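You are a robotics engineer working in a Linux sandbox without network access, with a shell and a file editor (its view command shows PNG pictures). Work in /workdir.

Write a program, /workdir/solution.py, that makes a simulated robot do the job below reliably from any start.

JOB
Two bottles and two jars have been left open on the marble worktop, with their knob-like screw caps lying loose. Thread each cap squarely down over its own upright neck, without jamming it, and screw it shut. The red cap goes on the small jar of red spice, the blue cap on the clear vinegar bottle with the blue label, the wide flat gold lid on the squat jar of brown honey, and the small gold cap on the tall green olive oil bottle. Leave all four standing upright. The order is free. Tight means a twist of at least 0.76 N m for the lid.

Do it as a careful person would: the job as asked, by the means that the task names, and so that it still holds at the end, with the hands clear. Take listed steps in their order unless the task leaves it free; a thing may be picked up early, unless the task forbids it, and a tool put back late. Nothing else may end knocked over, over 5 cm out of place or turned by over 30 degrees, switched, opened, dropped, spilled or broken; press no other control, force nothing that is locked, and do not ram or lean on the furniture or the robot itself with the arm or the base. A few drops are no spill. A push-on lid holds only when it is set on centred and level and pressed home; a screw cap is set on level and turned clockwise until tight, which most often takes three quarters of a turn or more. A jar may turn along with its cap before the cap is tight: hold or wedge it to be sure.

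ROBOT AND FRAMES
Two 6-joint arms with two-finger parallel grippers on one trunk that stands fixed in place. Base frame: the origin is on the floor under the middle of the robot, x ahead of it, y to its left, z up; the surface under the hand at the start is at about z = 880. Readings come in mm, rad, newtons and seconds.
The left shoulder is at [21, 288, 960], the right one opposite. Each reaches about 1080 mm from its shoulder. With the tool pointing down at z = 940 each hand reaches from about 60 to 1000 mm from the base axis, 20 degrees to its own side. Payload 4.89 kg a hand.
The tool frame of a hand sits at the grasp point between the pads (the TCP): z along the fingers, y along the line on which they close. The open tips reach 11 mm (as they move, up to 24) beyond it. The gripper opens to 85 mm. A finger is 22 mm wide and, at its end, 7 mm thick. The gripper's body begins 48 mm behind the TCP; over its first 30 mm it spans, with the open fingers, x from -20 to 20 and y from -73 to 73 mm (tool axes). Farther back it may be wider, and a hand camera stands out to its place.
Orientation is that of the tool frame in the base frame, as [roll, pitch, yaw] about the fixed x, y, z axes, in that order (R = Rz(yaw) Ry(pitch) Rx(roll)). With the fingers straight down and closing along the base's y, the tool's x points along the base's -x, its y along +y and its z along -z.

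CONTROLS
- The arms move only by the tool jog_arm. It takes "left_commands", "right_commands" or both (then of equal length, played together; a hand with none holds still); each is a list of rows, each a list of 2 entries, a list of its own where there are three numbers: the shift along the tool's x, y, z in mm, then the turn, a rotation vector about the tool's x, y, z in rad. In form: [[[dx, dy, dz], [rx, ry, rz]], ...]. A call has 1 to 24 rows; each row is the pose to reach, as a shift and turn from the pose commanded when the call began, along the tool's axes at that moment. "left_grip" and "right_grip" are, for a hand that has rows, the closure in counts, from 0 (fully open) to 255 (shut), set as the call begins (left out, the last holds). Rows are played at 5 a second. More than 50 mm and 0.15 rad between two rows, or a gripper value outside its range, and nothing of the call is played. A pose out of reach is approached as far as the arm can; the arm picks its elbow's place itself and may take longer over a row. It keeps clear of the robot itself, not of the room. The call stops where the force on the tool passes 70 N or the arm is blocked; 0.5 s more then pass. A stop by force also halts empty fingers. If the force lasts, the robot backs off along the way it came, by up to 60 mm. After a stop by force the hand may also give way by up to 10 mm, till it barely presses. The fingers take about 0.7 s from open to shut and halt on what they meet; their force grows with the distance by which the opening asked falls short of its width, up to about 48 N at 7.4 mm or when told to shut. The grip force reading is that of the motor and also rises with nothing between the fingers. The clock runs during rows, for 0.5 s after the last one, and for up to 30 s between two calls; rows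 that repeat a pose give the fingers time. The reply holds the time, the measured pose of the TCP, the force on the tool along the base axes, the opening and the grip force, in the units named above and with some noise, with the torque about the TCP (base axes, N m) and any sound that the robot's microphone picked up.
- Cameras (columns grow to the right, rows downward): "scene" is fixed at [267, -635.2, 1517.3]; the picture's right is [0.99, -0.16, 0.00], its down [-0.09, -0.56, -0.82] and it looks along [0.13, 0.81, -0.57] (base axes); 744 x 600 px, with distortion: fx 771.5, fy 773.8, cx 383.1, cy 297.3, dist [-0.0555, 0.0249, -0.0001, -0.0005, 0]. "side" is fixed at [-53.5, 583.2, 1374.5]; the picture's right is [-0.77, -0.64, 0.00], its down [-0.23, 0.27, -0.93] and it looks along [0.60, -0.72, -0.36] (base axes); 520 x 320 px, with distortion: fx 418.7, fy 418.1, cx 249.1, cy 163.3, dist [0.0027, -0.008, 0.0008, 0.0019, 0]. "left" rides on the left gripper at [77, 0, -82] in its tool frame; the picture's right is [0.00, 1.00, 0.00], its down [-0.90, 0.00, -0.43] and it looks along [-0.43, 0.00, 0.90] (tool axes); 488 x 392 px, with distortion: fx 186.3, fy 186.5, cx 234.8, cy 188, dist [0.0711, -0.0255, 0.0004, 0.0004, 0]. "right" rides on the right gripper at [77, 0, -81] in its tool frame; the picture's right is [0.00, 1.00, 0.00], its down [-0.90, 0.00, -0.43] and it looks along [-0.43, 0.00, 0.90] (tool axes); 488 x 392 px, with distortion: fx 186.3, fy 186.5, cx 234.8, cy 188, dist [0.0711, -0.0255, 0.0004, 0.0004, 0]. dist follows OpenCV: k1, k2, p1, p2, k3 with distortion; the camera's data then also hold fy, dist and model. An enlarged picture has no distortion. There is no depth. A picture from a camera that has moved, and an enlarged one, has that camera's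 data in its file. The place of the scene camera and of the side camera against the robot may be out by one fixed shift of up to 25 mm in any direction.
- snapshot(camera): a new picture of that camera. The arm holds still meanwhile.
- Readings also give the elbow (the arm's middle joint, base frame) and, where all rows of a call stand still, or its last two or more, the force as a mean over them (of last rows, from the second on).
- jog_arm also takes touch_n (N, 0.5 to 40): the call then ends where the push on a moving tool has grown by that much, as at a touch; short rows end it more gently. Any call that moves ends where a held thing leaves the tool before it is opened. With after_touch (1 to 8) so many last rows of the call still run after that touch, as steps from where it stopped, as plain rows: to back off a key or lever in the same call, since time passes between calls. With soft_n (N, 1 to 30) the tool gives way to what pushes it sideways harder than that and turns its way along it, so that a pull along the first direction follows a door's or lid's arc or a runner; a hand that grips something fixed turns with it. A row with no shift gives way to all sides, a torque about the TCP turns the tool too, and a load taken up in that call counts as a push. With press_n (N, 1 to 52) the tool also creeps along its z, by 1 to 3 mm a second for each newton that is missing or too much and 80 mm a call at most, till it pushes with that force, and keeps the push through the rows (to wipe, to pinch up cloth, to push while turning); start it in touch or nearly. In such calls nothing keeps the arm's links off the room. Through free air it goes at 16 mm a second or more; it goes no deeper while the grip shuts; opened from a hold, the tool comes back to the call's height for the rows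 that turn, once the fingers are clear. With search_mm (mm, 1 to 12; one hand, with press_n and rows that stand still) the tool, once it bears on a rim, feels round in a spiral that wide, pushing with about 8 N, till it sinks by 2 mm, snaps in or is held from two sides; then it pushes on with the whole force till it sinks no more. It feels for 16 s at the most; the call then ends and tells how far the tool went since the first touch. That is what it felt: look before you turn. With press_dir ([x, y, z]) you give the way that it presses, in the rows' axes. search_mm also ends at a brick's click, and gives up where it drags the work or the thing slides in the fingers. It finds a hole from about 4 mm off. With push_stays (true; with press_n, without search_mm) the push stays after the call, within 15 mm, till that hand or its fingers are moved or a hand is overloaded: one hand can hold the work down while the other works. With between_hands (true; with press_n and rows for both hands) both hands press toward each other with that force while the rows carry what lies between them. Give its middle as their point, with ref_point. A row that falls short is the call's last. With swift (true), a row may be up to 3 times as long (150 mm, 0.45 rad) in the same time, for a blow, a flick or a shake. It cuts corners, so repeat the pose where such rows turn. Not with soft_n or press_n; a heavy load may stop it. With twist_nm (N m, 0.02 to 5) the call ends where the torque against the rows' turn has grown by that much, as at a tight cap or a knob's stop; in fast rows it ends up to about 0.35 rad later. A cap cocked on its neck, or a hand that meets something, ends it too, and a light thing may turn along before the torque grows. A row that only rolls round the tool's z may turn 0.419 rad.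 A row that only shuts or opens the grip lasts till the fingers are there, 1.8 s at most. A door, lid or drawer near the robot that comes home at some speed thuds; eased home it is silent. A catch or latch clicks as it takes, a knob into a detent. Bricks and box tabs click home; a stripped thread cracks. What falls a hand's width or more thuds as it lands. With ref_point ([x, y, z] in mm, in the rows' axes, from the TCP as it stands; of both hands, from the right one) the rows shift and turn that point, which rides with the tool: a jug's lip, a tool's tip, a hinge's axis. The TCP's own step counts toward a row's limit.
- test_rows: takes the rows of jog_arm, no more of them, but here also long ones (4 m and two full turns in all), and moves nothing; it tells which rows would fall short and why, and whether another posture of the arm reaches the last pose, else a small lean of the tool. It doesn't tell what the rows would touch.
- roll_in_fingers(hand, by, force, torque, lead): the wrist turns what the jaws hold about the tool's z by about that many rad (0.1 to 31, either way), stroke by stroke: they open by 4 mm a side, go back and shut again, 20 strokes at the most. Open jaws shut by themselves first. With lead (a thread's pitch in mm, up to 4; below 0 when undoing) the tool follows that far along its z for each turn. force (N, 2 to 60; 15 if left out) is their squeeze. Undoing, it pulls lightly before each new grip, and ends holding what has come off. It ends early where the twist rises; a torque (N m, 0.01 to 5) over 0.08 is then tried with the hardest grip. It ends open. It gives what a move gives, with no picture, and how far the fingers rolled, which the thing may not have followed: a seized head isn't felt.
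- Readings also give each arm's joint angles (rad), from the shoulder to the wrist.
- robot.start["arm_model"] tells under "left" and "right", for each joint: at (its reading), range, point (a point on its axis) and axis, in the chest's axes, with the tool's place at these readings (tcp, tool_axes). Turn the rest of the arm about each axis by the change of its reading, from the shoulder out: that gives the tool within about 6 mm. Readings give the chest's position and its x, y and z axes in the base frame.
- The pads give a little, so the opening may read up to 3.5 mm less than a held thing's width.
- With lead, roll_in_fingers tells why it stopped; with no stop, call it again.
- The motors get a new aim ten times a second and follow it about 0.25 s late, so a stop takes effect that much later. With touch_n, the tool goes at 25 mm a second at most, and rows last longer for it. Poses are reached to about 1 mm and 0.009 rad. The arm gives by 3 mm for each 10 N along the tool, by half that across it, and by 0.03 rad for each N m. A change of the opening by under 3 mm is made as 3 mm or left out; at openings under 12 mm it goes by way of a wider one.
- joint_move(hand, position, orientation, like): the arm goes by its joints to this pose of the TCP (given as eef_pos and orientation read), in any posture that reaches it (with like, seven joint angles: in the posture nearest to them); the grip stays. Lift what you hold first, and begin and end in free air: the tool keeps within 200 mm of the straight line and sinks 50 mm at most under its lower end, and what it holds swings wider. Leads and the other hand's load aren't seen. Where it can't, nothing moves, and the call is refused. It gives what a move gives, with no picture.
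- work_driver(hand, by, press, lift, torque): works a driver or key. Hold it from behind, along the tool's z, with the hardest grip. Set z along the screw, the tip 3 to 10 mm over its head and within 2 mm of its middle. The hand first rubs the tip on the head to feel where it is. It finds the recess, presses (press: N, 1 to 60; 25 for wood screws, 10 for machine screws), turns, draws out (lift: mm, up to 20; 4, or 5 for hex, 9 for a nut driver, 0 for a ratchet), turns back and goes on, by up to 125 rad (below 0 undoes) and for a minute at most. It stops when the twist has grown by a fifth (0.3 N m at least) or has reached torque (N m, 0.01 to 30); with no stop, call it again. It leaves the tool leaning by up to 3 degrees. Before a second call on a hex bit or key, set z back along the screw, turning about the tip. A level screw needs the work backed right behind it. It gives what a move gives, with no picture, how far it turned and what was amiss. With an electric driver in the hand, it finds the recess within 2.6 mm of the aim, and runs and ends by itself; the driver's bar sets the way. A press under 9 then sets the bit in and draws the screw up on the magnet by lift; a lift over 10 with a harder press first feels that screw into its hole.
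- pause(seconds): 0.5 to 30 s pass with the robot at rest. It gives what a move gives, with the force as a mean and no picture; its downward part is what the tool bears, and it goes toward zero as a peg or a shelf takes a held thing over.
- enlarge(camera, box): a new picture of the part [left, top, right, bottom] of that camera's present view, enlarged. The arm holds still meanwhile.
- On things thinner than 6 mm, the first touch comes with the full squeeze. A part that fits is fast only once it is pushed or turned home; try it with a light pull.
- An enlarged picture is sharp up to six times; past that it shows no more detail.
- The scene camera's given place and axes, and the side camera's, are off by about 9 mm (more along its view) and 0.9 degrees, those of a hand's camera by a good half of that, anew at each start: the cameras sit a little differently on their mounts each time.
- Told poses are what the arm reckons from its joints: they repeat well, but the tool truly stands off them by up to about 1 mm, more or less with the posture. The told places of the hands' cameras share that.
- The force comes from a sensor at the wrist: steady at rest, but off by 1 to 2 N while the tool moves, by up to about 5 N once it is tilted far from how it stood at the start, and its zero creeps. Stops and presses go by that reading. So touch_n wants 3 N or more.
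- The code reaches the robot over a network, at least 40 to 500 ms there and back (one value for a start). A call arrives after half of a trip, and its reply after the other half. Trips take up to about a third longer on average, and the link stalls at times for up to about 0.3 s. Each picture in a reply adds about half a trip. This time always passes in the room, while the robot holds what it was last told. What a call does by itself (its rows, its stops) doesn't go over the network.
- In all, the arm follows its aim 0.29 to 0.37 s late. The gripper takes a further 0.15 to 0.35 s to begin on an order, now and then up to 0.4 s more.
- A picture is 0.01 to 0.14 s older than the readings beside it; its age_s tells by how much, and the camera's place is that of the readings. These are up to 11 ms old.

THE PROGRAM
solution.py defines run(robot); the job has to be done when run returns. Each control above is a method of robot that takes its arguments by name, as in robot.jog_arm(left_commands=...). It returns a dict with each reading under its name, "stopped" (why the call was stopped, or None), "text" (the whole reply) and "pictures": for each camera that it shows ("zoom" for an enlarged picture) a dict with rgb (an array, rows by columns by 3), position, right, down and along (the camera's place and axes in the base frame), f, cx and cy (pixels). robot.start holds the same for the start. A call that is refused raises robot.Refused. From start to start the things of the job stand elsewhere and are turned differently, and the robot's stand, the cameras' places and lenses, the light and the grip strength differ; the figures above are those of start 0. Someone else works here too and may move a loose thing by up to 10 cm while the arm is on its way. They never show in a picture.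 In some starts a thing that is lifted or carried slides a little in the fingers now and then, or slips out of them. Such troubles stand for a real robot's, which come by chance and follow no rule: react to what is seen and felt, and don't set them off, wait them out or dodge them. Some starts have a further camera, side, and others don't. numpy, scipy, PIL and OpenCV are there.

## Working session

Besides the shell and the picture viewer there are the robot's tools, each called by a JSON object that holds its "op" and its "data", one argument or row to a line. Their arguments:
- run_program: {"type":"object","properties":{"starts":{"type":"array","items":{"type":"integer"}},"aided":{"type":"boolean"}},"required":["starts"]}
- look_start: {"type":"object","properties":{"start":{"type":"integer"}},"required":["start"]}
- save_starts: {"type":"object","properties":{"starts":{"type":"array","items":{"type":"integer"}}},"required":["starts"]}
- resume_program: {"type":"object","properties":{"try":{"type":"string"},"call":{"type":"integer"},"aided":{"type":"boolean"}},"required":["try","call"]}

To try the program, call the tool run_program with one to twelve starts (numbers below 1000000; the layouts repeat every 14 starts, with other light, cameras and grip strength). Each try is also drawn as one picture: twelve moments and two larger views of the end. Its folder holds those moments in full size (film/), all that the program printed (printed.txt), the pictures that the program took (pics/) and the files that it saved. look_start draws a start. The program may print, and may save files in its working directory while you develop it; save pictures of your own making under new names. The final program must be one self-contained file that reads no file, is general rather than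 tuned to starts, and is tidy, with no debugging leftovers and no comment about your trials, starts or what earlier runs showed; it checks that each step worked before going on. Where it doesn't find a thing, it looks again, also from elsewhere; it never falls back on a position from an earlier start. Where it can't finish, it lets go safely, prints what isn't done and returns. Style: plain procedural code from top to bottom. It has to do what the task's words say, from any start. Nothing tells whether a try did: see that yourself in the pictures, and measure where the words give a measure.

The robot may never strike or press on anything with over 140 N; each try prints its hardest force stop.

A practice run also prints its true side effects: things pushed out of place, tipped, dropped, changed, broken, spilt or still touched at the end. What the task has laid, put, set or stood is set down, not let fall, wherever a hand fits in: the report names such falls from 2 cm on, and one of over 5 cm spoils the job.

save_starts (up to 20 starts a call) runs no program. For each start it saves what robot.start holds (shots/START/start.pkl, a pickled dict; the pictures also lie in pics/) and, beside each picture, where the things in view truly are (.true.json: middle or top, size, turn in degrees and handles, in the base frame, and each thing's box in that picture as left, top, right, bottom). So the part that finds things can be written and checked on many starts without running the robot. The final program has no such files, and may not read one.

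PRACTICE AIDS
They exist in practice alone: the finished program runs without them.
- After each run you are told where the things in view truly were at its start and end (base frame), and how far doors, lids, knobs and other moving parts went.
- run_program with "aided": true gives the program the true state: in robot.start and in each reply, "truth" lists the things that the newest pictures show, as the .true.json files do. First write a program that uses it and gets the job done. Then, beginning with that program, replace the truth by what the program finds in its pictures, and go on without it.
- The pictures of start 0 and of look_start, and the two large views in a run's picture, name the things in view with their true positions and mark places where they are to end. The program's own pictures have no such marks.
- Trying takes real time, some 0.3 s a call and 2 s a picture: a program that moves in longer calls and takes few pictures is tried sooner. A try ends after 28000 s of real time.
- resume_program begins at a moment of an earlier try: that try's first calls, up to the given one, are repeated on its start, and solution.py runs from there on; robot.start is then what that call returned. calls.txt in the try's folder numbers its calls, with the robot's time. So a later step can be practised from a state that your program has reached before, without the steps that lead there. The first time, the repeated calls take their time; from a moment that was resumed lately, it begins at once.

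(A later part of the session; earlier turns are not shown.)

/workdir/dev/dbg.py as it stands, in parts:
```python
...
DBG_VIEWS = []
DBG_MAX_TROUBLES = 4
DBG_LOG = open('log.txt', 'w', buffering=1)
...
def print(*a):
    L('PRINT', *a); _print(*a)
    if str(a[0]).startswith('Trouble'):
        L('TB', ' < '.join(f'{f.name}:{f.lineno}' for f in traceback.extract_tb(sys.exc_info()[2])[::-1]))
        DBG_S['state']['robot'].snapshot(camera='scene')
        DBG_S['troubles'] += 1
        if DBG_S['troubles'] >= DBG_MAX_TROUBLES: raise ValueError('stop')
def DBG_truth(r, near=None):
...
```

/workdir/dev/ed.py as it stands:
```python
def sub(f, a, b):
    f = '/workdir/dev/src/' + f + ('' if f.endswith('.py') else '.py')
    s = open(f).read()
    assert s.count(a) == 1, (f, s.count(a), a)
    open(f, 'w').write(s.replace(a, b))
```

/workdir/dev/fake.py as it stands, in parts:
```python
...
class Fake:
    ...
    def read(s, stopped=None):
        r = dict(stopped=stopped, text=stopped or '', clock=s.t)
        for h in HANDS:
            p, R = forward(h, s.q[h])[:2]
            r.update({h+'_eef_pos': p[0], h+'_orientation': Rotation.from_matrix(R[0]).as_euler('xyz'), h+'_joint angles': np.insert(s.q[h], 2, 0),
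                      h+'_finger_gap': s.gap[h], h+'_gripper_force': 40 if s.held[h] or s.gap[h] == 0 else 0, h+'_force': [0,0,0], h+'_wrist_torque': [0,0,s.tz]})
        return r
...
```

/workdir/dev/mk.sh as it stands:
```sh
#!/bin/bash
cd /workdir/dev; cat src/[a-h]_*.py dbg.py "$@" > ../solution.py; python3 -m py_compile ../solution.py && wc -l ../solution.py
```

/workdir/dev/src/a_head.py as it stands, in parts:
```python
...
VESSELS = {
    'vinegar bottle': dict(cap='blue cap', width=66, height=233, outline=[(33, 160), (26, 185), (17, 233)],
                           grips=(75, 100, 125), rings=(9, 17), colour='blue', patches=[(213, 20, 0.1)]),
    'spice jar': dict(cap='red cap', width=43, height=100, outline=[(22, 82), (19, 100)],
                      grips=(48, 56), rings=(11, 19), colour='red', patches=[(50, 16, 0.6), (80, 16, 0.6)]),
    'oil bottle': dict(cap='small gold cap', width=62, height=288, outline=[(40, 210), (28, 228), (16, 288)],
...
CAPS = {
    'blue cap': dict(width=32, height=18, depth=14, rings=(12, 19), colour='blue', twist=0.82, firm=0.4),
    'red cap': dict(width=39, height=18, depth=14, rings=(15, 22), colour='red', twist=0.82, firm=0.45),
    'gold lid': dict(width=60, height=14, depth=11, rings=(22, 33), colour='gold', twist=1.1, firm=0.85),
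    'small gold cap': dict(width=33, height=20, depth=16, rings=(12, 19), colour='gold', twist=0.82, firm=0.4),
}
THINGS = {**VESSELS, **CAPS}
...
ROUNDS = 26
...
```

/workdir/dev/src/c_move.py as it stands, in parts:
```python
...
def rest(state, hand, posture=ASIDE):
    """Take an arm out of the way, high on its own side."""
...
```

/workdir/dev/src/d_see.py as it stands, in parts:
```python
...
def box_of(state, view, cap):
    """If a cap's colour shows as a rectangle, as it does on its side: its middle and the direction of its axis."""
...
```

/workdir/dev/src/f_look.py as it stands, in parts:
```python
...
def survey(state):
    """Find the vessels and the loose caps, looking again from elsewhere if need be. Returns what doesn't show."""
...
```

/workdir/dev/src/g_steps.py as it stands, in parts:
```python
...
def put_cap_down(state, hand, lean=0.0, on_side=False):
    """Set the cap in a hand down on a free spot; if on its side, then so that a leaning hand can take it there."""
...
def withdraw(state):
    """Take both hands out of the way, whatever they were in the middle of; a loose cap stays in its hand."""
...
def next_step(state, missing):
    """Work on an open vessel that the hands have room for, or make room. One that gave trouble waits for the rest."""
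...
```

```bash
cd /workdir/dev; python3 - <<'E'
from ed import sub
sub('a_head', """# firm: the least twist that will do where the pads slip on a narrow cap before that.
""", """# firm: the least twist that will do where the pads slip on a narrow cap before that;
# likeness: the least that counts as a sight of a cap which may show only faintly.
""")
sub('a_head', """    'small gold cap': dict(width=33, height=20, depth=16, rings=(12, 19), colour='gold', twist=0.82, firm=0.4),
""", """    'small gold cap': dict(width=33, height=20, depth=16, rings=(12, 19), colour='gold', twist=0.82, firm=0.4,
                           likeness=0.02),
""")
sub('d_see', """    return xy if likeness > 0.028 and colourful > (0.18 if name in CAPS else 0.3) else None
""", """    sure = likeness > THINGS[name].get('likeness', 0.05) and colourful > (0.18 if name in CAPS else 0.3)
    return xy if sure else None
""")
sub('d_see', """def box_of(state, view, cap):
    \"\"\"If a cap's colour shows as a rectangle, as it does on its side: its middle and the direction of its axis.\"\"\"
""", """def rectangle_of(state, view, cap):
    \"\"\"If a cap's colour shows as a rectangle, as it does on its side: its middle and the direction of its axis.\"\"\"
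""")
sub('d_see', """    if 0.75 < max(sides) / CAPS[cap]['width'] < 1.15 and cv2.contourArea(cv2.convexHull(points)) > 0.86 * np.prod(sides):
""", """    filled = cv2.contourArea(cv2.convexHull(points)) > 0.86 * np.prod(sides)
    if filled and 0.75 < max(sides) / CAPS[cap]['width'] < 1.15:
""")
sub('f_look', "box_of(", "rectangle_of(")
E
cat src/[a-h]_*.py > /tmp/all.py; awk 'length>120{print FILENAME": "FNR": "length}' /tmp/all.py
python3 - <<'E'
import ast,re,collections
src=open('/tmp/all.py').read(); t=ast.parse(src)
names=collections.Counter(n.id for n in ast.walk(t) if isinstance(n,ast.Name) and isinstance(n.ctx,ast.Load))
for n in t.body:
    if isinstance(n,ast.FunctionDef) and not names[n.name]: print('unused fn',n.name)
    if isinstance(n,ast.Assign):
        for x in ast.walk(n.targets[0]):
            if isinstance(x,ast.Name) and not names[x.id]: print('unused const',x.id)
    if isinstance(n,(ast.Import,ast.ImportFrom)):
        for a in n.names:
            if not names[(a.asname or a.name)]: print('unused import',a.name)
    if isinstance(n,ast.FunctionDef):
        loads={x.id for x in ast.walk(n) if isinstance(x,ast.Name) and isinstance(x.ctx,ast.Load)}
        stores={x.id for x in ast.walk(n) if isinstance(x,ast.Name) and isinstance(x.ctx,ast.Store)}|{a.arg for a in n.args.args}
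        for s in stores-loads-{'_'}: print('unused var',n.name,s)
for m in re.finditer(r'(\n+)(def |# -----)',src):
    if len(m.group(1))!=3 and not src[:m.start()].rsplit('\n',1)[-1].startswith('# ---'): print('spacing',src[:m.end()].count('\n')+1,len(m.group(1)))
E
cat t6.py
```

```text
unused const STILL
import pickle,json,glob,time,sys
for f in ('a_head','b_geom','c_move','d_see','e_plan'): exec(open(f'/workdir/dev/src/{f}.py').read())
np.set_printoptions(suppress=True,linewidth=200,precision=2)
def layout(n):
    th={}
    for f in glob.glob(f'/workdir/shots/{n}/pics/*.true.json'):
        for t in json.load(open(f))['things']: th[t['name']]=t
    place={k:np.array(th[v]['centre'][:2]) for k,v in {'spice jar':'spice jar','honey jar':'honey jar','vinegar bottle':'bottle of white vinegar','oil bottle':'olive oil bottle'}.items()}
    caps={'red cap':(370,40),'blue cap':(370,-100),'gold lid':(380,150),'small gold cap':(380,270)}
    which={32:'blue cap',39:'red cap',60:'gold lid',33:'small gold cap'}[int(th['lid']['size'][0])]
    sh=np.array(th['lid']['centre'][:2])-caps[which]
    place.update({k:v+sh for k,v in caps.items()})
    st=dict(place=place,home=dict(place),table=880.,capped=set(),tight=set(),faces=(np.radians(th['olive oil bottle']['yaw'])+np.pi/4)%(np.pi/2)-np.pi/4,front=370+sh[0],now={},aim={},mount={h:np.zeros(7) for h in HANDS},round=0,failed={h:[] for h in HANDS},carried={},hold=None)
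    for h in HANDS: put(st,h,ASIDE)
    return st
def put(st,h,q,gap=85):
    p,R=forward(h,q)[:2]; st['aim'][h]=(p[0],R[0])
    st['now'].update({h+'_joint angles':np.insert(q,2,0),h+'_finger_gap':gap,h+'_eef_pos':p[0],h+'_orientation':Rotation.from_matrix(R[0]).as_euler('xyz')})
def show(st,P):
    z=P['axes'][:,2]
    r=swing_route(st,P['holder'],ASIDE,P['way'][-1],arm_balls(P['capper'],P['wait'],85))
    return f"{P['capper'][0]}: {P['score']:.0f} az{np.degrees(np.arctan2(z[1],z[0])):.0f} t{np.degrees(np.arcsin(-z[2])):.0f} u{P['axes'][2,0]:.0f} h{P['height']} q={P['way'][-1]} n{len(P['rolls'])} r{len(r)} w{P['wait'][0]} g{gap_to_arm(arm_balls(P['holder'],P['way'],85),arm_balls(P['capper'],P['wait'],85)).min():.0f}"
if __name__=='__main__':
  for n in [int(a) for a in sys.argv[1:]] or [0,1,3,4,5,6,7,8,9,10,11,12,13]:
    st=layout(n)
    for name,v in VESSELS.items():
        for k in range(3):
            t=time.time(); P=plan_closing(st,name)
            if P: print(n,name[:3],show(st,P),f'{time.time()-t:.0f}s','pick/seat',[(round(max(plan_pick(st,h,v['cap'],st['place'][v['cap']])[1],-99)),round(max(plan_seat(st,h,name)[1],-99))) for h in HANDS],flush=True); break
            try: who,hand,axes,spot=plan_shift(st,name)
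            except RuntimeError as e: print(n,name,e); break
            print(n,name[:3],'SHIFT',who,hand,spot-st['place'][who]); st['place'][who]=spot
        st['capped'].add(name); st['tight'].add(name); del st['place'][v['cap']]
```

```bash
cd /workdir/dev; python3 - <<'E'
from ed import sub
sub('a_head', """STILL = [[0, 0, 0], [0, 0, 0]]
""", "")
sub('d_see', """    filled = cv2.contourArea(cv2.convexHull(points)) > 0.86 * np.prod(sides)
    if filled and 0.75 < max(sides) / CAPS[cap]['width'] < 1.15:
""", """    size = max(sides) / CAPS[cap]['width']
    if 0.75 < size < 1.15 and cv2.contourArea(cv2.convexHull(points)) > 0.86 * np.prod(sides):
""")
sub('g_steps', '''def next_step(state, missing):
    """Work on an open vessel that the hands have room for, or make room. One that gave trouble waits for the rest."""
    names = [name for name in VESSELS if name not in state['tight'] and VESSELS[name]['cap'] not in missing]
    if not names or any(name in VESSELS for name in missing):
        raise RuntimeError('no sight of the ' + ' or the '.join(missing))
    for hand''', '''def next_step(state, names):
    """Work on one of these vessels, or make room for that. One that gave trouble waits for the rest."""
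    for hand''')
sub('g_steps', '''    state['missing'] = survey(state)
    if state['carried']:
        put_cap_down(state, *state['carried'])
    elif state['round'] >= ROUNDS - 3 or (len(state['tight']) == len(VESSELS)):
        withdraw(state)
        return True
    else:
        next_step(state, state['missing'])
    return False
''', '''    missing = state['missing'] = survey(state)
    names = [name for name in VESSELS if name not in state['tight'] and VESSELS[name]['cap'] not in missing]
    if state['carried']:
        put_cap_down(state, *state['carried'])
    elif len(state['tight']) == len(VESSELS) or state['round'] >= ROUNDS - 3 or state['vain_looks'] == 4:
        withdraw(state)
        return True
    elif not names or any(name in VESSELS for name in missing):
        state['vain_looks'] += 1
        raise RuntimeError('no sight of the ' + ' or the '.join(missing))
    else:
        next_step(state, names)
    return False
''')
sub('g_steps', """setbacks=dict.fromkeys(VESSELS, 0), hold=None, failed""", """setbacks=dict.fromkeys(VESSELS, 0), vain_looks=0, hold=None, failed""")
sub('g_steps', "except (RuntimeError, robot.Refused)", "except (RuntimeError, ValueError, robot.Refused)")
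E
sed -i "s/raise ValueError('stop')/raise KeyError('stop')/" dbg.py
python3 -c "
import cv2,numpy as np
print(cv2.minAreaRect(np.zeros((0,2),np.float32)))"
time python3 t6.py 2>&1 | cut -c1-170
```

```text
((0.0, 0.0), (0.0, 0.0), 0.0)
0 vin r: 66 az-30 t4 u1 h75 q=[ 1.    0.27  1.55  0.17 -2.04  0.04] n21 r2 w-0.4 g148 2s pick/seat [(40, -99), (47, 179)]
0 spi l: 58 az20 t8 u1 h56 q=[ 0.84 -0.2   1.99  0.07 -2.06  0.07] n21 r2 w-0.75 g241 2s pick/seat [(30, 43), (29, 75)]
0 oil l: 62 az70 t13 u1 h160 q=[ 0.42  0.22  1.53 -0.14 -0.79 -0.23] n21 r2 w-0.75 g272 0s pick/seat [(58, 185), (-99, -99)]
0 hon SHIFT oil bottle left [-14.36  39.47]
0 hon r: 43 az0 t8 u1 h56 q=[ 0.75 -0.07  1.89  0.06 -2.31  0.13] n13 r2 w-0.75 g239 0s pick/seat [(36, 9), (40, 36)]
1 vin r: 66 az-40 t4 u1 h125 q=[ 0.99  0.52  1.2   0.07 -1.86  0.02] n21 r2 w-0.4 g119 1s pick/seat [(32, -99), (35, 179)]
1 spi l: 59 az10 t8 u1 h56 q=[ 0.58 -0.45  2.16 -0.01 -1.97  0.06] n21 r2 w-0.75 g327 1s pick/seat [(44, 81), (44, 90)]
1 oil l: 63 az68 t4 u1 h160 q=[ 0.45  0.2   1.65  0.18 -0.84 -0.06] n21 r2 w-0.75 g269 0s pick/seat [(43, 186), (42, -99)]
1 hon r: 53 az-30 t8 u1 h56 q=[ 0.61 -0.16  1.96  0.09 -1.66  0.01] n15 r2 w-0.75 g289 1s pick/seat [(59, 17), (48, 80)]
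3 vin r: 65 az-60 t4 u1 h75 q=[ 0.96  0.49  1.24  0.09 -1.48 -0.01] n21 r2 w-0.4 g120 1s pick/seat [(64, -99), (64, 137)]
3 spi l: 58 az10 t8 u1 h56 q=[ 0.69 -0.22  2.01  0.06 -2.08  0.08] n21 r2 w-0.75 g275 1s pick/seat [(43, 55), (44, 56)]
3 oil l: 64 az15 t4 u1 h160 q=[ 1.07  0.45  1.31  0.08 -2.37  0.07] n21 r2 w-0.07 g97 0s pick/seat [(44, 185), (44, -99)]
3 hon r: 54 az-20 t8 u1 h56 q=[ 0.68 -0.16  1.96  0.09 -1.9   0.05] n15 r2 w-0.75 g269 1s pick/seat [(36, 12), (31, 73)]
4 vin r: 65 az-30 t8 u1 h125 q=[ 1.1   0.31  1.45  0.03 -2.14  0.09] n21 r2 w-0.07 g122 1s pick/seat [(17, -99), (18, 147)]
4 spi l: 58 az10 t8 u1 h56 q=[ 0.73 -0.38  2.12  0.01 -2.12  0.09] n21 r2 w-0.75 g295 1s pick/seat [(30, 45), (32, 32)]
4 oil l: 58 az87 t8 u1 h160 q=[ 0.37  0.35  1.41 -0.14 -0.44 -0.3 ] n21 r2 w-0.75 g255 0s pick/seat [(28, 181), (28, -99)]
4 hon r: 54 az-20 t8 u1 h56 q=[ 0.8  -0.17  1.98  0.08 -2.01  0.07] n15 r2 w-0.75 g245 1s pick/seat [(48, 10), (45, 79)]
5 vin r: 66 az-50 t4 u1 h75 q=[ 0.96  0.28  1.54  0.18 -1.65  0.01] n21 r2 w-0.4 g125 1s pick/seat [(53, -99), (63, 158)]
5 spi l: 58 az20 t8 u1 h56 q=[ 0.62 -0.43  2.15 -0.   -1.84  0.04] n21 r2 w-0.75 g319 1s pick/seat [(62, 95), (58, 72)]
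5 oil SHIFT honey jar left [-14.36 -39.47]
5 oil SHIFT oil bottle left [-14.36  39.47]
5 oil l: 30 az94 t30 u1 h160 q=[ 0.5   0.68  0.78 -1.07 -0.66 -0.83] n9 r2 w-0.75 g227 0s pick/seat [(47, 173), (38, -99)]
5 hon r: 54 az-10 t8 u1 h56 q=[ 0.98 -0.26  2.04  0.01 -2.37  0.14] n15 r2 w-0.75 g240 1s pick/seat [(13, 42), (13, 98)]
6 vin r: 64 az-70 t4 u1 h125 q=[ 0.93  0.5   1.22  0.08 -1.28 -0.02] n21 r2 w-0.4 g115 1s pick/seat [(43, -99), (52, 111)]
6 spi l: 58 az10 t8 u1 h56 q=[ 0.71 -0.46  2.16 -0.03 -2.1   0.08] n21 r2 w-0.75 g313 1s pick/seat [(28, 75), (50, 110)]
6 oil r: 64 az9 t20 u-1 h90 q=[ 0.91 -0.09  1.73 -0.57 -2.54 -2.58] n21 r3 w-0.75 g185 0s pick/seat [(25, 187), (25, 131)]
6 hon SHIFT oil bottle left [-14.36  39.47]
6 hon l: 52 az20 t8 u1 h56 q=[ 0.81 -0.08  1.9   0.09 -2.03  0.07] n15 r2 w-0.75 g226 1s pick/seat [(30, 15), (63, 95)]
7 vin r: 66 az-40 t4 u1 h75 q=[ 0.98  0.3   1.51  0.17 -1.85  0.02] n21 r2 w-0.4 g143 1s pick/seat [(29, -99), (28, 170)]
7 spi l: 58 az20 t8 u1 h56 q=[ 0.89 -0.25  2.03  0.05 -2.1   0.08] n21 r2 w-0.75 g246 2s pick/seat [(19, 118), (20, 94)]
7 oil l: 65 az57 t4 u1 h160 q=[ 0.77  0.32  1.48  0.16 -1.35 -0.02] n21 r2 w-0.75 g187 0s pick/seat [(34, 176), (-99, -99)]
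7 hon r: 55 az0 t8 u1 h56 q=[ 0.71 -0.2   2.    0.05 -2.27  0.12] n14 r2 w-0.75 g268 1s pick/seat [(34, 16), (31, 71)]
8 vin r: 63 az-70 t13 u1 h125 q=[ 0.89  0.45  1.2  -0.15 -1.24 -0.08] n21 r2 w-0.4 g127 1s pick/seat [(31, -99), (32, 122)]
8 spi l: 58 az0 t8 u1 h56 q=[ 0.73 -0.48  2.18 -0.06 -2.29  0.12] n21 r2 w-0.75 g317 1s pick/seat [(31, 97), (31, 79)]
8 oil r: 65 az-37 t4 u1 h125 q=[-0.2  -0.61  2.27 -0.01 -0.72 -0.08] n21 r2 w-0.75 g365 0s pick/seat [(63, 182), (52, 146)]
8 hon r: 53 az-30 t8 u1 h56 q=[ 0.86 -0.16  1.96  0.09 -1.9   0.05] n15 r2 w-0.75 g229 1s pick/seat [(57, 9), (59, 87)]
9 vin r: 66 az-50 t4 u1 h75 q=[ 0.94  0.36  1.43  0.15 -1.64  0.  ] n21 r2 w-0.4 g144 1s pick/seat [(54, -99), (64, 159)]
9 spi r: 58 az-20 t8 u1 h56 q=[ 0.9  -0.16  1.97  0.07 -2.12  0.09] n21 r2 w-0.75 g223 1s pick/seat [(12, 64), (11, 99)]
9 oil l: 59 az18 t13 u1 h160 q=[ 1.17  0.57  1.03 -0.31 -2.4   0.25] n21 r3 w-0.07 g61 1s pick/seat [(17, 170), (17, -99)]
9 hon r: 44 az0 t4 u1 h56 q=[ 0.69 -0.26  2.08  0.17 -2.26  0.06] n13 r2 w-0.75 g286 0s pick/seat [(33, 10), (32, 33)]
10 vin l: 67 az0 t4 u1 h75 q=[ 0.82 -0.51  2.23  0.05 -2.39  0.07] n21 r2 w-0.75 g323 2s pick/seat [(21, 111), (20, 151)]
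10 spi l: 58 az20 t8 u1 h56 q=[ 0.9  -0.43  2.15 -0.02 -2.11  0.08] n21 r2 w-0.75 g292 1s pick/seat [(25, 51), (9, 38)]
10 oil r: 67 az5 t4 u1 h90 q=[ 0.78 -0.32  2.13  0.13 -2.44  0.08] n21 r3 w-0.75 g283 1s pick/seat [(41, 182), (35, 129)]
10 hon SHIFT oil bottle left [-14.36  39.47]
10 hon r: 55 az-10 t8 u1 h56 q=[ 0.82 -0.22  2.01  0.05 -2.21  0.1 ] n14 r2 w-0.75 g249 0s pick/seat [(40, 7), (36, 61)]
11 vin r: 61 az-70 t4 u1 h125 q=[ 1.02  0.33  1.47  0.16 -1.37 -0.01] n21 r2 w-0.07 g85 1s pick/seat [(16, -99), (12, 75)]
11 spi l: 62 az10 t13 u-1 h48 q=[ 1.22 -0.33  1.96 -0.37 -2.57 -2.77] n21 r2 w-0.75 g254 1s pick/seat [(7, 115), (8, 94)]
11 oil l: 63 az71 t4 u1 h160 q=[ 0.55  0.04  1.82  0.2  -0.89 -0.06] n21 r2 w-0.75 g175 0s pick/seat [(10, 185), (11, 116)]
11 hon r: 55 az-10 t8 u1 h56 q=[ 0.92 -0.2   2.    0.04 -2.31  0.13] n14 r2 w-0.75 g228 0s pick/seat [(23, 7), (34, 49)]
12 vin l: 63 az50 t20 u-1 h125 q=[-0.05 -0.25  1.85 -0.51 -0.72  2.72] n21 r4 w-0.75 g369 1s pick/seat [(34, 135), (55, 135)]
12 spi r: 55 az-20 t8 u1 h56 q=[ 1.08 -0.06  1.88  0.06 -2.3   0.13] n16 r2 w-0.75 g169 1s pick/seat [(24, 31), (23, 32)]
12 oil l: 62 az78 t13 u1 h160 q=[ 0.6   0.26  1.47 -0.14 -0.84 -0.21] n21 r2 w-0.75 g166 0s pick/seat [(27, 169), (25, -99)]
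12 hon r: 53 az0 t8 u1 h56 q=[ 0.79 -0.22  2.02  0.03 -2.35  0.14] n13 r2 w-0.75 g255 0s pick/seat [(46, 7), (47, 46)]
13 vin r: 66 az-40 t4 u1 h125 q=[ 1.08  0.28  1.54  0.17 -1.95  0.03] n21 r2 w-0.07 g128 1s pick/seat [(10, -99), (12, 163)]
13 spi l: 63 az20 t4 u1 h48 q=[ 1.19 -0.45  2.2   0.07 -2.41  0.08] n21 r2 w-0.75 g281 1s pick/seat [(18, 56), (17, 80)]
13 oil l: 65 az9 t8 u-1 h160 q=[ 1.16  0.25  1.44 -0.14 -2.56 -2.93] n21 r2 w-0.07 g124 0s pick/seat [(60, 186), (14, 141)]
13 hon r: 42 az-30 t4 u1 h56 q=[ 0.77 -0.23  2.07  0.19 -1.82  0.02] n15 r2 w-0.75 g256 0s pick/seat [(26, 7), (27, 48)]
real	0m59.173s
user	0m58.886s
sys	0m0.432s
```

```bash
cd /workdir/dev; sed -i 's/^DBG_MAX_TROUBLES = 4/DBG_MAX_TROUBLES = 9/' dbg.py; ./mk.sh
```

```text
1500 ../solution.py
```

{"op": "run_program", "data": {
  "starts": [9,10,12,13,31,33],
  "aided": true
}}

```text
start 9: the program ran to its end; ended at 951 s after 484 calls; force stops 0; side effects: none; picture: runs/031_start9/film.png
truly, at the start (base frame, mm): spice jar middle [437.0, -4.0, 930.0], turned -49.0 degrees; honey jar middle [504.0, 150.0, 928.0], turned 84.0 degrees; bottle of white vinegar middle [471.0, -332.0, 996.0], turned -178.0 degrees; olive oil bottle middle [470.0, 273.0, 1024.0], turned 108.0 degrees; lid middle [370.0, -150.0, 889.0], turned 90.0 degrees; lid middle [370.0, -10.0, 889.0], turned 90.0 degrees; lid middle [380.0, 100.0, 887.0], turned 90.0 degrees
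truly, at the end (base frame, mm): spice jar middle [438.0, -3.0, 930.0], turned -66.0 degrees; honey jar middle [503.0, 149.0, 928.0], turned 74.0 degrees; bottle of white vinegar middle [469.0, -331.0, 996.0], turned 174.0 degrees; olive oil bottle middle [467.0, 274.0, 1024.0], turned 108.0 degrees; lid middle [469.0, -331.0, 1107.0], turned 133.0 degrees; lid middle [467.0, 274.0, 1161.0], turned -177.0 degrees; salt mill top middle [610.0, -560.0, 1009.0], turned to 0.0 degrees (shut 0.0, open 360.0); pepper mill top middle [600.0, -640.0, 1009.0], turned to 0.0 degrees (shut 0.0, open 360.0)
truly, parts that move: dial turns from 0 (shut) to 355 (open) degrees: 0 at the start, 0 to 0 on the way, 0 at the end; salt mill top turns from 0 (shut) to 360 (open) degrees: 0 at the start, 0 to 0 on the way, 0 at the end; pepper mill top turns from 0 (shut) to 360 (open) degrees: 0 at the start, 0 to 0 on the way, 0 at the end
The blue cap is tight on the vinegar bottle.
The red cap is tight on the spice jar.
The small gold cap is tight on the oil bottle.
The gold lid is tight on the honey jar.

start 10: the program ran to its end; ended at 960 s after 520 calls; force stops 0; side effects: none; picture: runs/031_start10/film.png
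truly, at the start (base frame, mm): spice jar middle [375.0, -76.0, 930.0], turned 164.0 degrees; honey jar middle [469.0, 72.0, 928.0], turned 107.0 degrees; bottle of white vinegar middle [404.0, -204.0, 996.0], turned 110.0 degrees; olive oil bottle middle [457.0, 187.0, 1024.0], turned -175.0 degrees; lid middle [320.0, -150.0, 889.0], turned 90.0 degrees; lid middle [330.0, 220.0, 890.0], turned 90.0 degrees; lid middle [330.0, 100.0, 887.0], turned 90.0 degrees; lid middle [320.0, -10.0, 889.0], turned 90.0 degrees; egg middle [580.0, -241.0, 904.0], turned 77.0 degrees
truly, at the end (base frame, mm): spice jar middle [373.0, -76.0, 930.0], turned 154.0 degrees; honey jar middle [467.0, 73.0, 928.0], turned 93.0 degrees; bottle of white vinegar middle [404.0, -203.0, 996.0], turned 106.0 degrees; olive oil bottle middle [441.0, 226.0, 1024.0], turned -177.0 degrees; lid middle [441.0, 226.0, 1161.0], turned -174.0 degrees; salt mill top middle [560.0, -560.0, 1009.0], turned to 0.0 degrees (shut 0.0, open 360.0); pepper mill top middle [550.0, -640.0, 1009.0], turned to 0.0 degrees (shut 0.0, open 360.0); lid middle [404.0, -203.0, 1107.0], turned 164.0 degrees; salt mill middle [560.0, -560.0, 934.0], turned 90.0 degrees; pepper mill middle [550.0, -640.0, 934.0], turned 90.0 degrees
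truly, parts that move: dial turns from 0 (shut) to 355 (open) degrees: 0 at the start, 0 to 0 on the way, 0 at the end; garlic press lever turns from 0 (shut) to 140 (open) degrees: -0 at the start, -0 to -0 on the way, -0 at the end; salt mill top turns from 0 (shut) to 360 (open) degrees: 0 at the start, 0 to 0 on the way, 0 at the end; pepper mill top turns from 0 (shut) to 360 (open) degrees: 0 at the start, 0 to 0 on the way, 0 at the end
The blue cap is tight on the vinegar bottle.
The red cap is tight on the spice jar.
The small gold cap is tight on the oil bottle.
The gold lid is tight on the honey jar.

start 12: the program ran to its end; ended at 1003 s after 467 calls; force stops 0; side effects: none; picture: runs/031_start12/film.png
truly, at the start (base frame, mm): spice jar middle [397.0, -49.0, 930.0], turned -150.0 degrees; honey jar middle [479.0, 134.0, 928.0], turned -102.0 degrees; bottle of white vinegar middle [500.0, -59.0, 996.0], turned -126.0 degrees; olive oil bottle middle [434.0, 267.0, 1024.0], turned 168.0 degrees; lid middle [320.0, -150.0, 889.0], turned 90.0 degrees; lid middle [320.0, -10.0, 889.0], turned 90.0 degrees; lid middle [330.0, 220.0, 890.0], turned 90.0 degrees; lid middle [330.0, 100.0, 887.0], turned 90.0 degrees
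truly, at the end (base frame, mm): spice jar middle [398.0, -48.0, 930.0], turned -156.0 degrees; honey jar middle [478.0, 134.0, 928.0], turned -106.0 degrees; bottle of white vinegar middle [497.0, -59.0, 996.0], turned -128.0 degrees; olive oil bottle middle [433.0, 268.0, 1024.0], turned 167.0 degrees; lid middle [433.0, 268.0, 1161.0], turned -165.0 degrees; salt mill top middle [560.0, -560.0, 1009.0], turned to 0.0 degrees (shut 0.0, open 360.0); pepper mill top middle [550.0, -640.0, 1009.0], turned to 0.0 degrees (shut 0.0, open 360.0); salt mill middle [560.0, -560.0, 934.0], turned 90.0 degrees; pepper mill middle [550.0, -640.0, 934.0], turned 90.0 degrees
truly, parts that move: dial turns from 0 (shut) to 355 (open) degrees: 0 at the start, 0 to 0 on the way, 0 at the end; garlic press lever turns from 0 (shut) to 140 (open) degrees: -0 at the start, -0 to -0 on the way, -0 at the end; salt mill top turns from 0 (shut) to 360 (open) degrees: 0 at the start, 0 to 0 on the way, 0 at the end; pepper mill top turns from 0 (shut) to 360 (open) degrees: 0 at the start, 0 to 0 on the way, 0 at the end
The blue cap is tight on the vinegar bottle.
The red cap is tight on the spice jar.
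The small gold cap is tight on the oil bottle.
The gold lid is tight on the honey jar.

start 13: the program ran to its end; ended at 1113 s after 510 calls; force stops 0; side effects: none; picture: runs/031_start13/film.png
truly, at the start (base frame, mm): spice jar middle [305.0, -86.0, 930.0], turned -77.0 degrees; honey jar middle [446.0, -30.0, 928.0], turned 62.0 degrees; bottle of white vinegar middle [422.0, -285.0, 996.0], turned -104.0 degrees; olive oil bottle middle [444.0, 114.0, 1024.0], turned -81.0 degrees; lid middle [330.0, 100.0, 887.0], turned 90.0 degrees; lid middle [330.0, 220.0, 890.0], turned 90.0 degrees; lid middle [320.0, -10.0, 889.0], turned 90.0 degrees; lid middle [320.0, -150.0, 889.0], turned 90.0 degrees; glass scraps bowl middle [610.0, 205.0, 913.0], turned 90.0 degrees
truly, at the end (base frame, mm): spice jar middle [303.0, -85.0, 930.0], turned -86.0 degrees; honey jar middle [445.0, -29.0, 928.0], turned 61.0 degrees; bottle of white vinegar middle [422.0, -286.0, 996.0], turned -106.0 degrees; olive oil bottle middle [429.0, 154.0, 1024.0], turned -84.0 degrees; lid middle [422.0, -286.0, 1107.0], turned 158.0 degrees; salt mill top middle [560.0, -560.0, 1009.0], turned to 0.0 degrees (shut 0.0, open 360.0); pepper mill top middle [550.0, -640.0, 1009.0], turned to 0.0 degrees (shut 0.0, open 360.0); lid middle [429.0, 154.0, 1161.0], turned 169.0 degrees; salt mill middle [560.0, -560.0, 934.0], turned 90.0 degrees; pepper mill middle [550.0, -640.0, 934.0], turned 90.0 degrees
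truly, parts that move: dial turns from 0 (shut) to 355 (open) degrees: 0 at the start, 0 to 0 on the way, 0 at the end; garlic press lever turns from 0 (shut) to 140 (open) degrees: -0 at the start, -0 to -0 on the way, -0 at the end; salt mill top turns from 0 (shut) to 360 (open) degrees: 0 at the start, 0 to 0 on the way, 0 at the end; pepper mill top turns from 0 (shut) to 360 (open) degrees: 0 at the start, 0 to 0 on the way, 0 at the end
The blue cap is tight on the vinegar bottle.
The red cap is tight on the spice jar.
The small gold cap is tight on the oil bottle.
The gold lid is tight on the honey jar.

start 31: the program ran to its end; ended at 988 s after 471 calls; force stops 0; side effects: none; picture: runs/031_start31/film.png
truly, at the start (base frame, mm): spice jar middle [499.0, -87.0, 930.0], turned 11.0 degrees; honey jar middle [513.0, 16.0, 928.0], turned 170.0 degrees; bottle of white vinegar middle [448.0, -413.0, 996.0], turned -90.0 degrees; olive oil bottle middle [526.0, 219.0, 1024.0], turned 105.0 degrees; lid middle [370.0, -200.0, 889.0], turned 90.0 degrees; lid middle [380.0, 50.0, 887.0], turned 90.0 degrees; lid middle [380.0, 170.0, 890.0], turned 90.0 degrees; lid middle [370.0, -60.0, 889.0], turned 90.0 degrees; egg middle [630.0, -291.0, 904.0], turned 77.0 degrees; egg middle [629.0, -346.0, 904.0], turned 77.0 degrees
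truly, at the end (base frame, mm): spice jar middle [500.0, -88.0, 930.0], turned -7.0 degrees; honey jar middle [513.0, 16.0, 928.0], turned 168.0 degrees; bottle of white vinegar middle [447.0, -413.0, 996.0], turned -91.0 degrees; olive oil bottle middle [527.0, 217.0, 1024.0], turned 103.0 degrees; lid middle [447.0, -413.0, 1107.0], turned 149.0 degrees; lid middle [527.0, 217.0, 1161.0], turned -176.0 degrees; salt mill top middle [610.0, -610.0, 1009.0], turned to 0.0 degrees (shut 0.0, open 360.0); pepper mill top middle [600.0, -690.0, 1009.0], turned to 0.0 degrees (shut 0.0, open 360.0)
truly, parts that move: dial turns from 0 (shut) to 355 (open) degrees: 0 at the start, 0 to 0 on the way, 0 at the end; salt mill top turns from 0 (shut) to 360 (open) degrees: 0 at the start, 0 to 0 on the way, 0 at the end; pepper mill top turns from 0 (shut) to 360 (open) degrees: 0 at the start, 0 to 0 on the way, 0 at the end; garlic press lever turns from 0 (shut) to 140 (open) degrees: -0 at the start, -0 to -0 on the way, -0 at the end; kitchen scale tare button slides from 0 (shut) to 2 (open) mm: -0 at the start, -0 to -0 on the way, -0 at the end
The blue cap is tight on the vinegar bottle.
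The red cap is tight on the spice jar.
The small gold cap is tight on the oil bottle.
The gold lid is tight on the honey jar.

start 33: the program ran to its end; ended at 940 s after 483 calls; force stops 0; side effects: none; picture: runs/031_start33/film.png
truly, at the start (base frame, mm): spice jar middle [438.0, -89.0, 930.0], turned -4.0 degrees; honey jar middle [425.0, 116.0, 928.0], turned -168.0 degrees; bottle of white vinegar middle [442.0, -307.0, 996.0], turned 134.0 degrees; olive oil bottle middle [494.0, 224.0, 1024.0], turned 94.0 degrees; lid middle [320.0, -150.0, 889.0], turned 90.0 degrees; lid middle [330.0, 220.0, 890.0], turned 90.0 degrees; lid middle [330.0, 100.0, 887.0], turned 90.0 degrees
truly, at the end (base frame, mm): spice jar middle [438.0, -90.0, 930.0], turned -6.0 degrees; honey jar middle [424.0, 116.0, 928.0], turned -177.0 degrees; bottle of white vinegar middle [440.0, -309.0, 996.0], turned 131.0 degrees; olive oil bottle middle [492.0, 224.0, 1024.0], turned 94.0 degrees; lid middle [440.0, -309.0, 1107.0], turned 141.0 degrees; salt mill top middle [560.0, -560.0, 1009.0], turned to 0.0 degrees (shut 0.0, open 360.0); pepper mill top middle [550.0, -640.0, 1009.0], turned to 0.0 degrees (shut 0.0, open 360.0); lid middle [492.0, 224.0, 1161.0], turned -175.0 degrees; salt mill middle [560.0, -560.0, 934.0], turned 90.0 degrees; pepper mill middle [550.0, -640.0, 934.0], turned 90.0 degrees
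truly, parts that move: dial turns from 0 (shut) to 355 (open) degrees: 0 at the start, 0 to 0 on the way, 0 at the end; garlic press lever turns from 0 (shut) to 140 (open) degrees: -0 at the start, -0 to -0 on the way, -0 at the end; salt mill top turns from 0 (shut) to 360 (open) degrees: 0 at the start, 0 to 0 on the way, 0 at the end; pepper mill top turns from 0 (shut) to 360 (open) degrees: 0 at the start, 0 to 0 on the way, 0 at the end
The blue cap is tight on the vinegar bottle.
The red cap is tight on the spice jar.
The small gold cap is tight on the oil bottle.
The gold lid is tight on the honey jar.
```

```bash
cd /workdir/runs; for d in 031_*; do echo "== $d"; grep -E "^(PRINT Trouble|TOP|TIGHTEN|SHIFT|UNLIKE|CRASH)" $d/log.txt | tr '\n' ';'; echo; grep -c FEEL $d/log.txt; grep -oE "[a-zA-Z ]{3,9}!\([^)]*\)" $d/log.txt | tr '\n' ' ' | cut -c1-900; echo; done
```

```text
== 031_start10
TIGHTEN True;TOP 1.4;TIGHTEN True;TOP 2.1;TIGHTEN True;TOP 1.8;SHIFT oil bottle left [440.6 225.2];TIGHTEN True;TOP 1.6;
8
 blue!(320,-150,932,90,0)  blue!(481,-217,1161,75,0)  blue!(400,-204,1159,78,0)  blue!(401,-204,1128,78,0)  blue!(404,-204,1111,78,0)  red!(320,-9,933,90,0)  red!(447,-96,1043,90,0)  red!(370,-75,1026,89,0)  red!(371,-75,996,89,0)  red!(374,-76,977,89,0)  gold!(330,220,934,90,0)  gold!(481,245,1224,104,0)  gold!(498,248,1233,105,0)  gold!(453,184,1216,98,0)  gold!(453,184,1186,98,0)  gold!(456,188,1165,97,0) olive oil!(441,225,1031,-177,0)  gold!(441,225,1168,-174,0)  LID!(330,100,934,90,0)  LID!(524,124,1071,30,0)  LID!(524,124,1028,30,0)  LID!(466,70,1020,31,0)  LID!(466,70,990,31,0)  LID!(469,73,976,30,0) 

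== 031_start12
TIGHTEN True;TOP 3.0;TIGHTEN True;TOP 3.4;TIGHTEN True;TOP 2.9;TIGHTEN True;TOP 3.6;
8
 blue!(319,-150,932,90,0)  blue!(500,-134,1188,90,0)  blue!(500,-55,1159,99,0)  blue!(500,-55,1129,99,0)  blue!(499,-59,1111,99,0)  red!(320,-10,933,90,0)  red!(416,24,1057,150,0)  red!(394,-51,1026,105,0)  red!(393,-51,996,105,0)  red!(398,-49,977,105,0)  gold!(330,221,934,90,0)  gold!(456,252,1217,101,0)  gold!(510,265,1232,105,0)  gold!(430,266,1216,108,0)  gold!(430,266,1185,108,0)  gold!(435,267,1171,105,0)  LID!(330,100,935,90,0)  LID!(550,146,1055,37,0)  LID!(475,133,1020,41,0)  LID!(475,133,990,41,0)  LID!(479,134,975,41,0) 

== 031_start13
TIGHTEN True;TOP 3.4;TIGHTEN True;TOP 2.8;TIGHTEN True;TOP 3.0;SHIFT oil bottle left [429.2 153.8];TIGHTEN True;TOP 3.4;
8
 blue!(319,-150,932,90,0)  blue!(417,-311,1163,64,0)  blue!(447,-360,1174,57,0)  blue!(419,-280,1164,70,0)  blue!(419,-280,1133,70,0)  blue!(420,-281,1122,70,0)  blue!(422,-285,1111,70,0)  red!(320,-10,933,90,0)  red!(266,-17,1041,91,0)  red!(306,-90,1041,77,1)  red!(306,-90,1011,77,1)  red!(306,-90,996,77,1)  red!(305,-86,978,77,1)  gold!(330,220,933,90,0)  gold!(481,156,1216,92,0)  gold!(514,142,1232,92,0)  gold!(440,113,1215,83,0)  gold!(440,113,1186,83,0)  gold!(444,114,1167,82,0) olive oil!(429,154,1031,-83,0)  gold!(429,154,1169,170,0)  LID!(330,100,935,97,0)  LID!(491,36,1095,81,0)  LID!(491,37,1039,81,0)  LID!(444,-33,1025,78,0)  LID!(444,-33,995,78,0)  LID!(444,-32,983,77,0)  LID!(446,-29,976,77,0) 

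== 031_start31
TIGHTEN True;TOP 2.8;TIGHTEN True;TOP 2.0;TIGHTEN True;TOP 2.3;TIGHTEN True;TOP 2.5;
8
 blue!(370,-200,932,90,0)  blue!(376,-445,1179,50,0)  blue!(451,-411,1160,61,0)  blue!(451,-411,1130,61,0)  blue!(448,-414,1111,61,0)  red!(370,-60,933,90,0)  red!(568,-50,1044,78,0)  red!(496,-89,1025,75,0)  red!(496,-89,995,75,0)  red!(500,-87,977,75,0)  gold!(380,170,934,90,0)  gold!(556,158,1215,90,0)  gold!(573,157,1224,90,0)  gold!(524,222,1215,93,0)  gold!(525,222,1185,93,0)  gold!(526,219,1166,96,0)  LID!(380,50,935,90,0)  LID!(573,64,1043,75,0)  LID!(510,13,1019,71,0)  LID!(510,13,990,71,0)  LID!(513,16,975,71,0) 

== 031_start33
TIGHTEN True;TOP 2.4;TIGHTEN True;TOP 2.4;TIGHTEN True;TOP 2.5;TIGHTEN True;TOP 2.7;
9
peeled ga!(751,-386,893,172,0) peeled ga!(734,-413,893,84,0) peeled ga!(751,-386,893,172,0)  blue!(319,-150,932,90,0)  blue!(389,-362,1182,45,0)  blue!(445,-303,1159,54,0)  blue!(444,-303,1129,54,0)  blue!(442,-307,1112,54,0)  red!(320,-10,933,90,0)  red!(495,-39,1049,72,0)  red!(436,-91,1026,71,0)  red!(435,-91,996,71,0)  red!(438,-89,980,71,0)  gold!(330,220,934,90,0)  gold!(493,282,1215,102,0)  gold!(526,294,1233,105,0)  gold!(492,221,1215,95,0)  gold!(492,221,1185,95,0)  gold!(493,224,1165,95,0)  LID!(329,100,935,90,0)  LID!(493,84,1042,90,0)  LID!(421,115,1020,130,0)  LID!(421,115,990,130,0)  LID!(426,116,976,130,0) 

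== 031_start9
TIGHTEN True;TOP 2.9;TIGHTEN True;TOP 3.1;TIGHTEN True;TOP 3.4;TIGHTEN True;TOP 2.9;
8
 blue!(370,-150,932,90,0)  blue!(412,-379,1173,42,0)  blue!(474,-329,1162,51,0)  blue!(473,-329,1133,51,0)  blue!(473,-329,1122,51,0)  blue!(471,-332,1111,51,0)  red!(370,-10,933,90,0)  red!(381,-58,1045,90,0)  red!(440,-1,1028,95,0)  red!(440,-1,998,95,0)  red!(440,-1,989,95,0)  red!(438,-4,981,95,0)  gold!(380,220,933,90,0)  gold!(446,321,1223,104,0)  gold!(466,350,1234,107,0)  gold!(468,269,1215,94,0)  gold!(468,269,1185,94,0)  gold!(470,274,1174,93,1)  gold!(470,274,1165,93,1)  LID!(379,100,934,90,0)  LID!(570,117,1034,-15,0)  LID!(500,151,1019,-11,0)  LID!(500,151,989,-11,0)  LID!(503,149,975,-11,0) 
```

View /workdir/runs/031_start13/film.png

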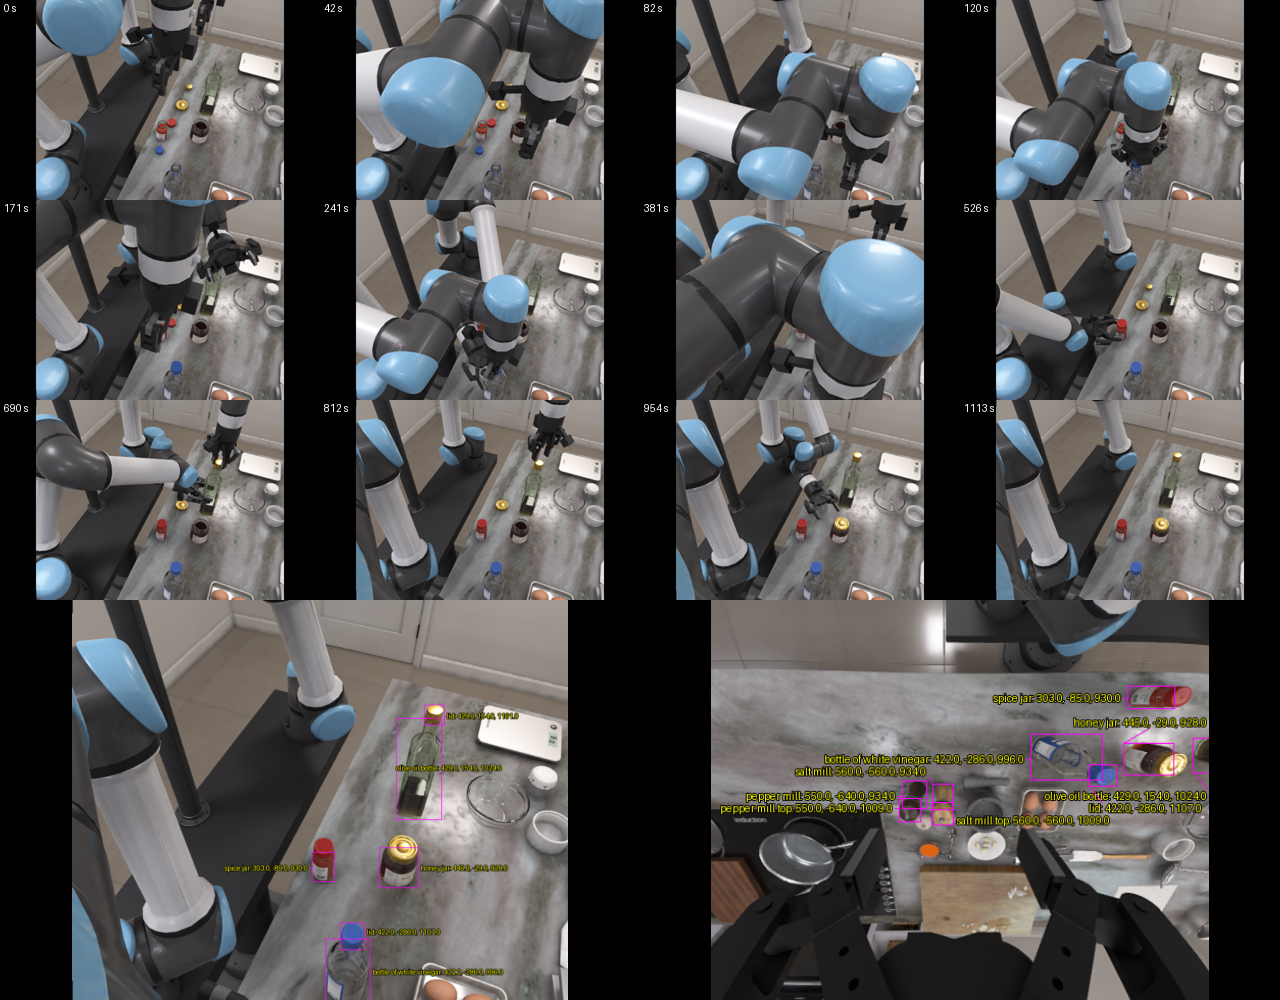

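```bash
cd /workdir/runs; for d in 031_*; do echo "== $d"; grep -E "tighten|^TIGHTEN|screw_down/regrip/shut_on" $d/log.txt | awk '/shut_on/{last=$0; next} /TIGHTEN/{print s; s=""; next} {if(s==""){match(last,/ T-?[0-9.]+ g[0-9.]+\/[0-9]+/); s="idle" substr(last,RSTART,RLENGTH) " ->"}; match($0,/ T-?[0-9.]+/); s=s substr($0,RSTART,RLENGTH) (index($0,"torque grew")?"*":"")}'; done
```

```text
== 031_start10
idle T-0.04 g31.3/44 -> T0.24 T0.3 T0.76
idle T-0.01 g38.9/45 -> T0.35 T0.42 T0.32 T0.15*
idle T-0.02 g32.4/45 -> T0.34 T0.47 T0.62 T0.02*
idle T-0.01 g58.9/45 -> T0.7 T0.93 T0.69 T0.17*
== 031_start12
idle T0.02 g31.2/43 -> T0.32 T0.42 T0.2*
idle T0.0 g39.3/42 -> T0.3 T0.42 T0.17*
idle T0.08 g32.1/43 -> T0.4 T0.5 T0.74 T0.55
idle T0.02 g58.8/43 -> T0.63 T0.99 T0.02*
== 031_start13
idle T0.0 g31.6/41 -> T0.29 T0.33 T0.18*
idle T-0.01 g38.9/40 -> T0.34 T0.42 T0.45 T0.15*
idle T0.04 g31.9/41 -> T0.36 T0.54 T0.79 T0.61
idle T-0.02 g58.8/40 -> T0.61 T1.01 T0.23*
== 031_start31
idle T-0.05 g31.3/41 -> T0.28 T0.3 T0.14*
idle T0.01 g38.8/40 -> T0.34 T0.43 T0.65 T0.47 T0.11*
idle T0.0 g32.5/41 -> T0.32 T0.48 T0.65 T0.1*
idle T0.01 g59.2/41 -> T0.72 T0.17*
== 031_start33
idle T-0.03 g31.2/48 -> T0.3 T0.32 T0.14*
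idle T0.0 g38.6/47 -> T0.36 T0.43 T0.17*
idle T0.01 g32.4/48 -> T0.31 T0.52 T0.62 T0.67
idle T-0.06 g59.7/47 -> T0.42 T0.8 T0.15*
== 031_start9
idle T0.0 g31.2/44 -> T0.27 T0.32 T0.72 T0.08*
idle T0.01 g38.7/43 -> T0.33 T0.41 T0.66 T0.25 T0.17*
idle T0.02 g32.5/44 -> T0.39 T0.52 T0.53 T0.73
idle T-0.02 g59.5/43 -> T0.68 T0.42 T0.04*
```

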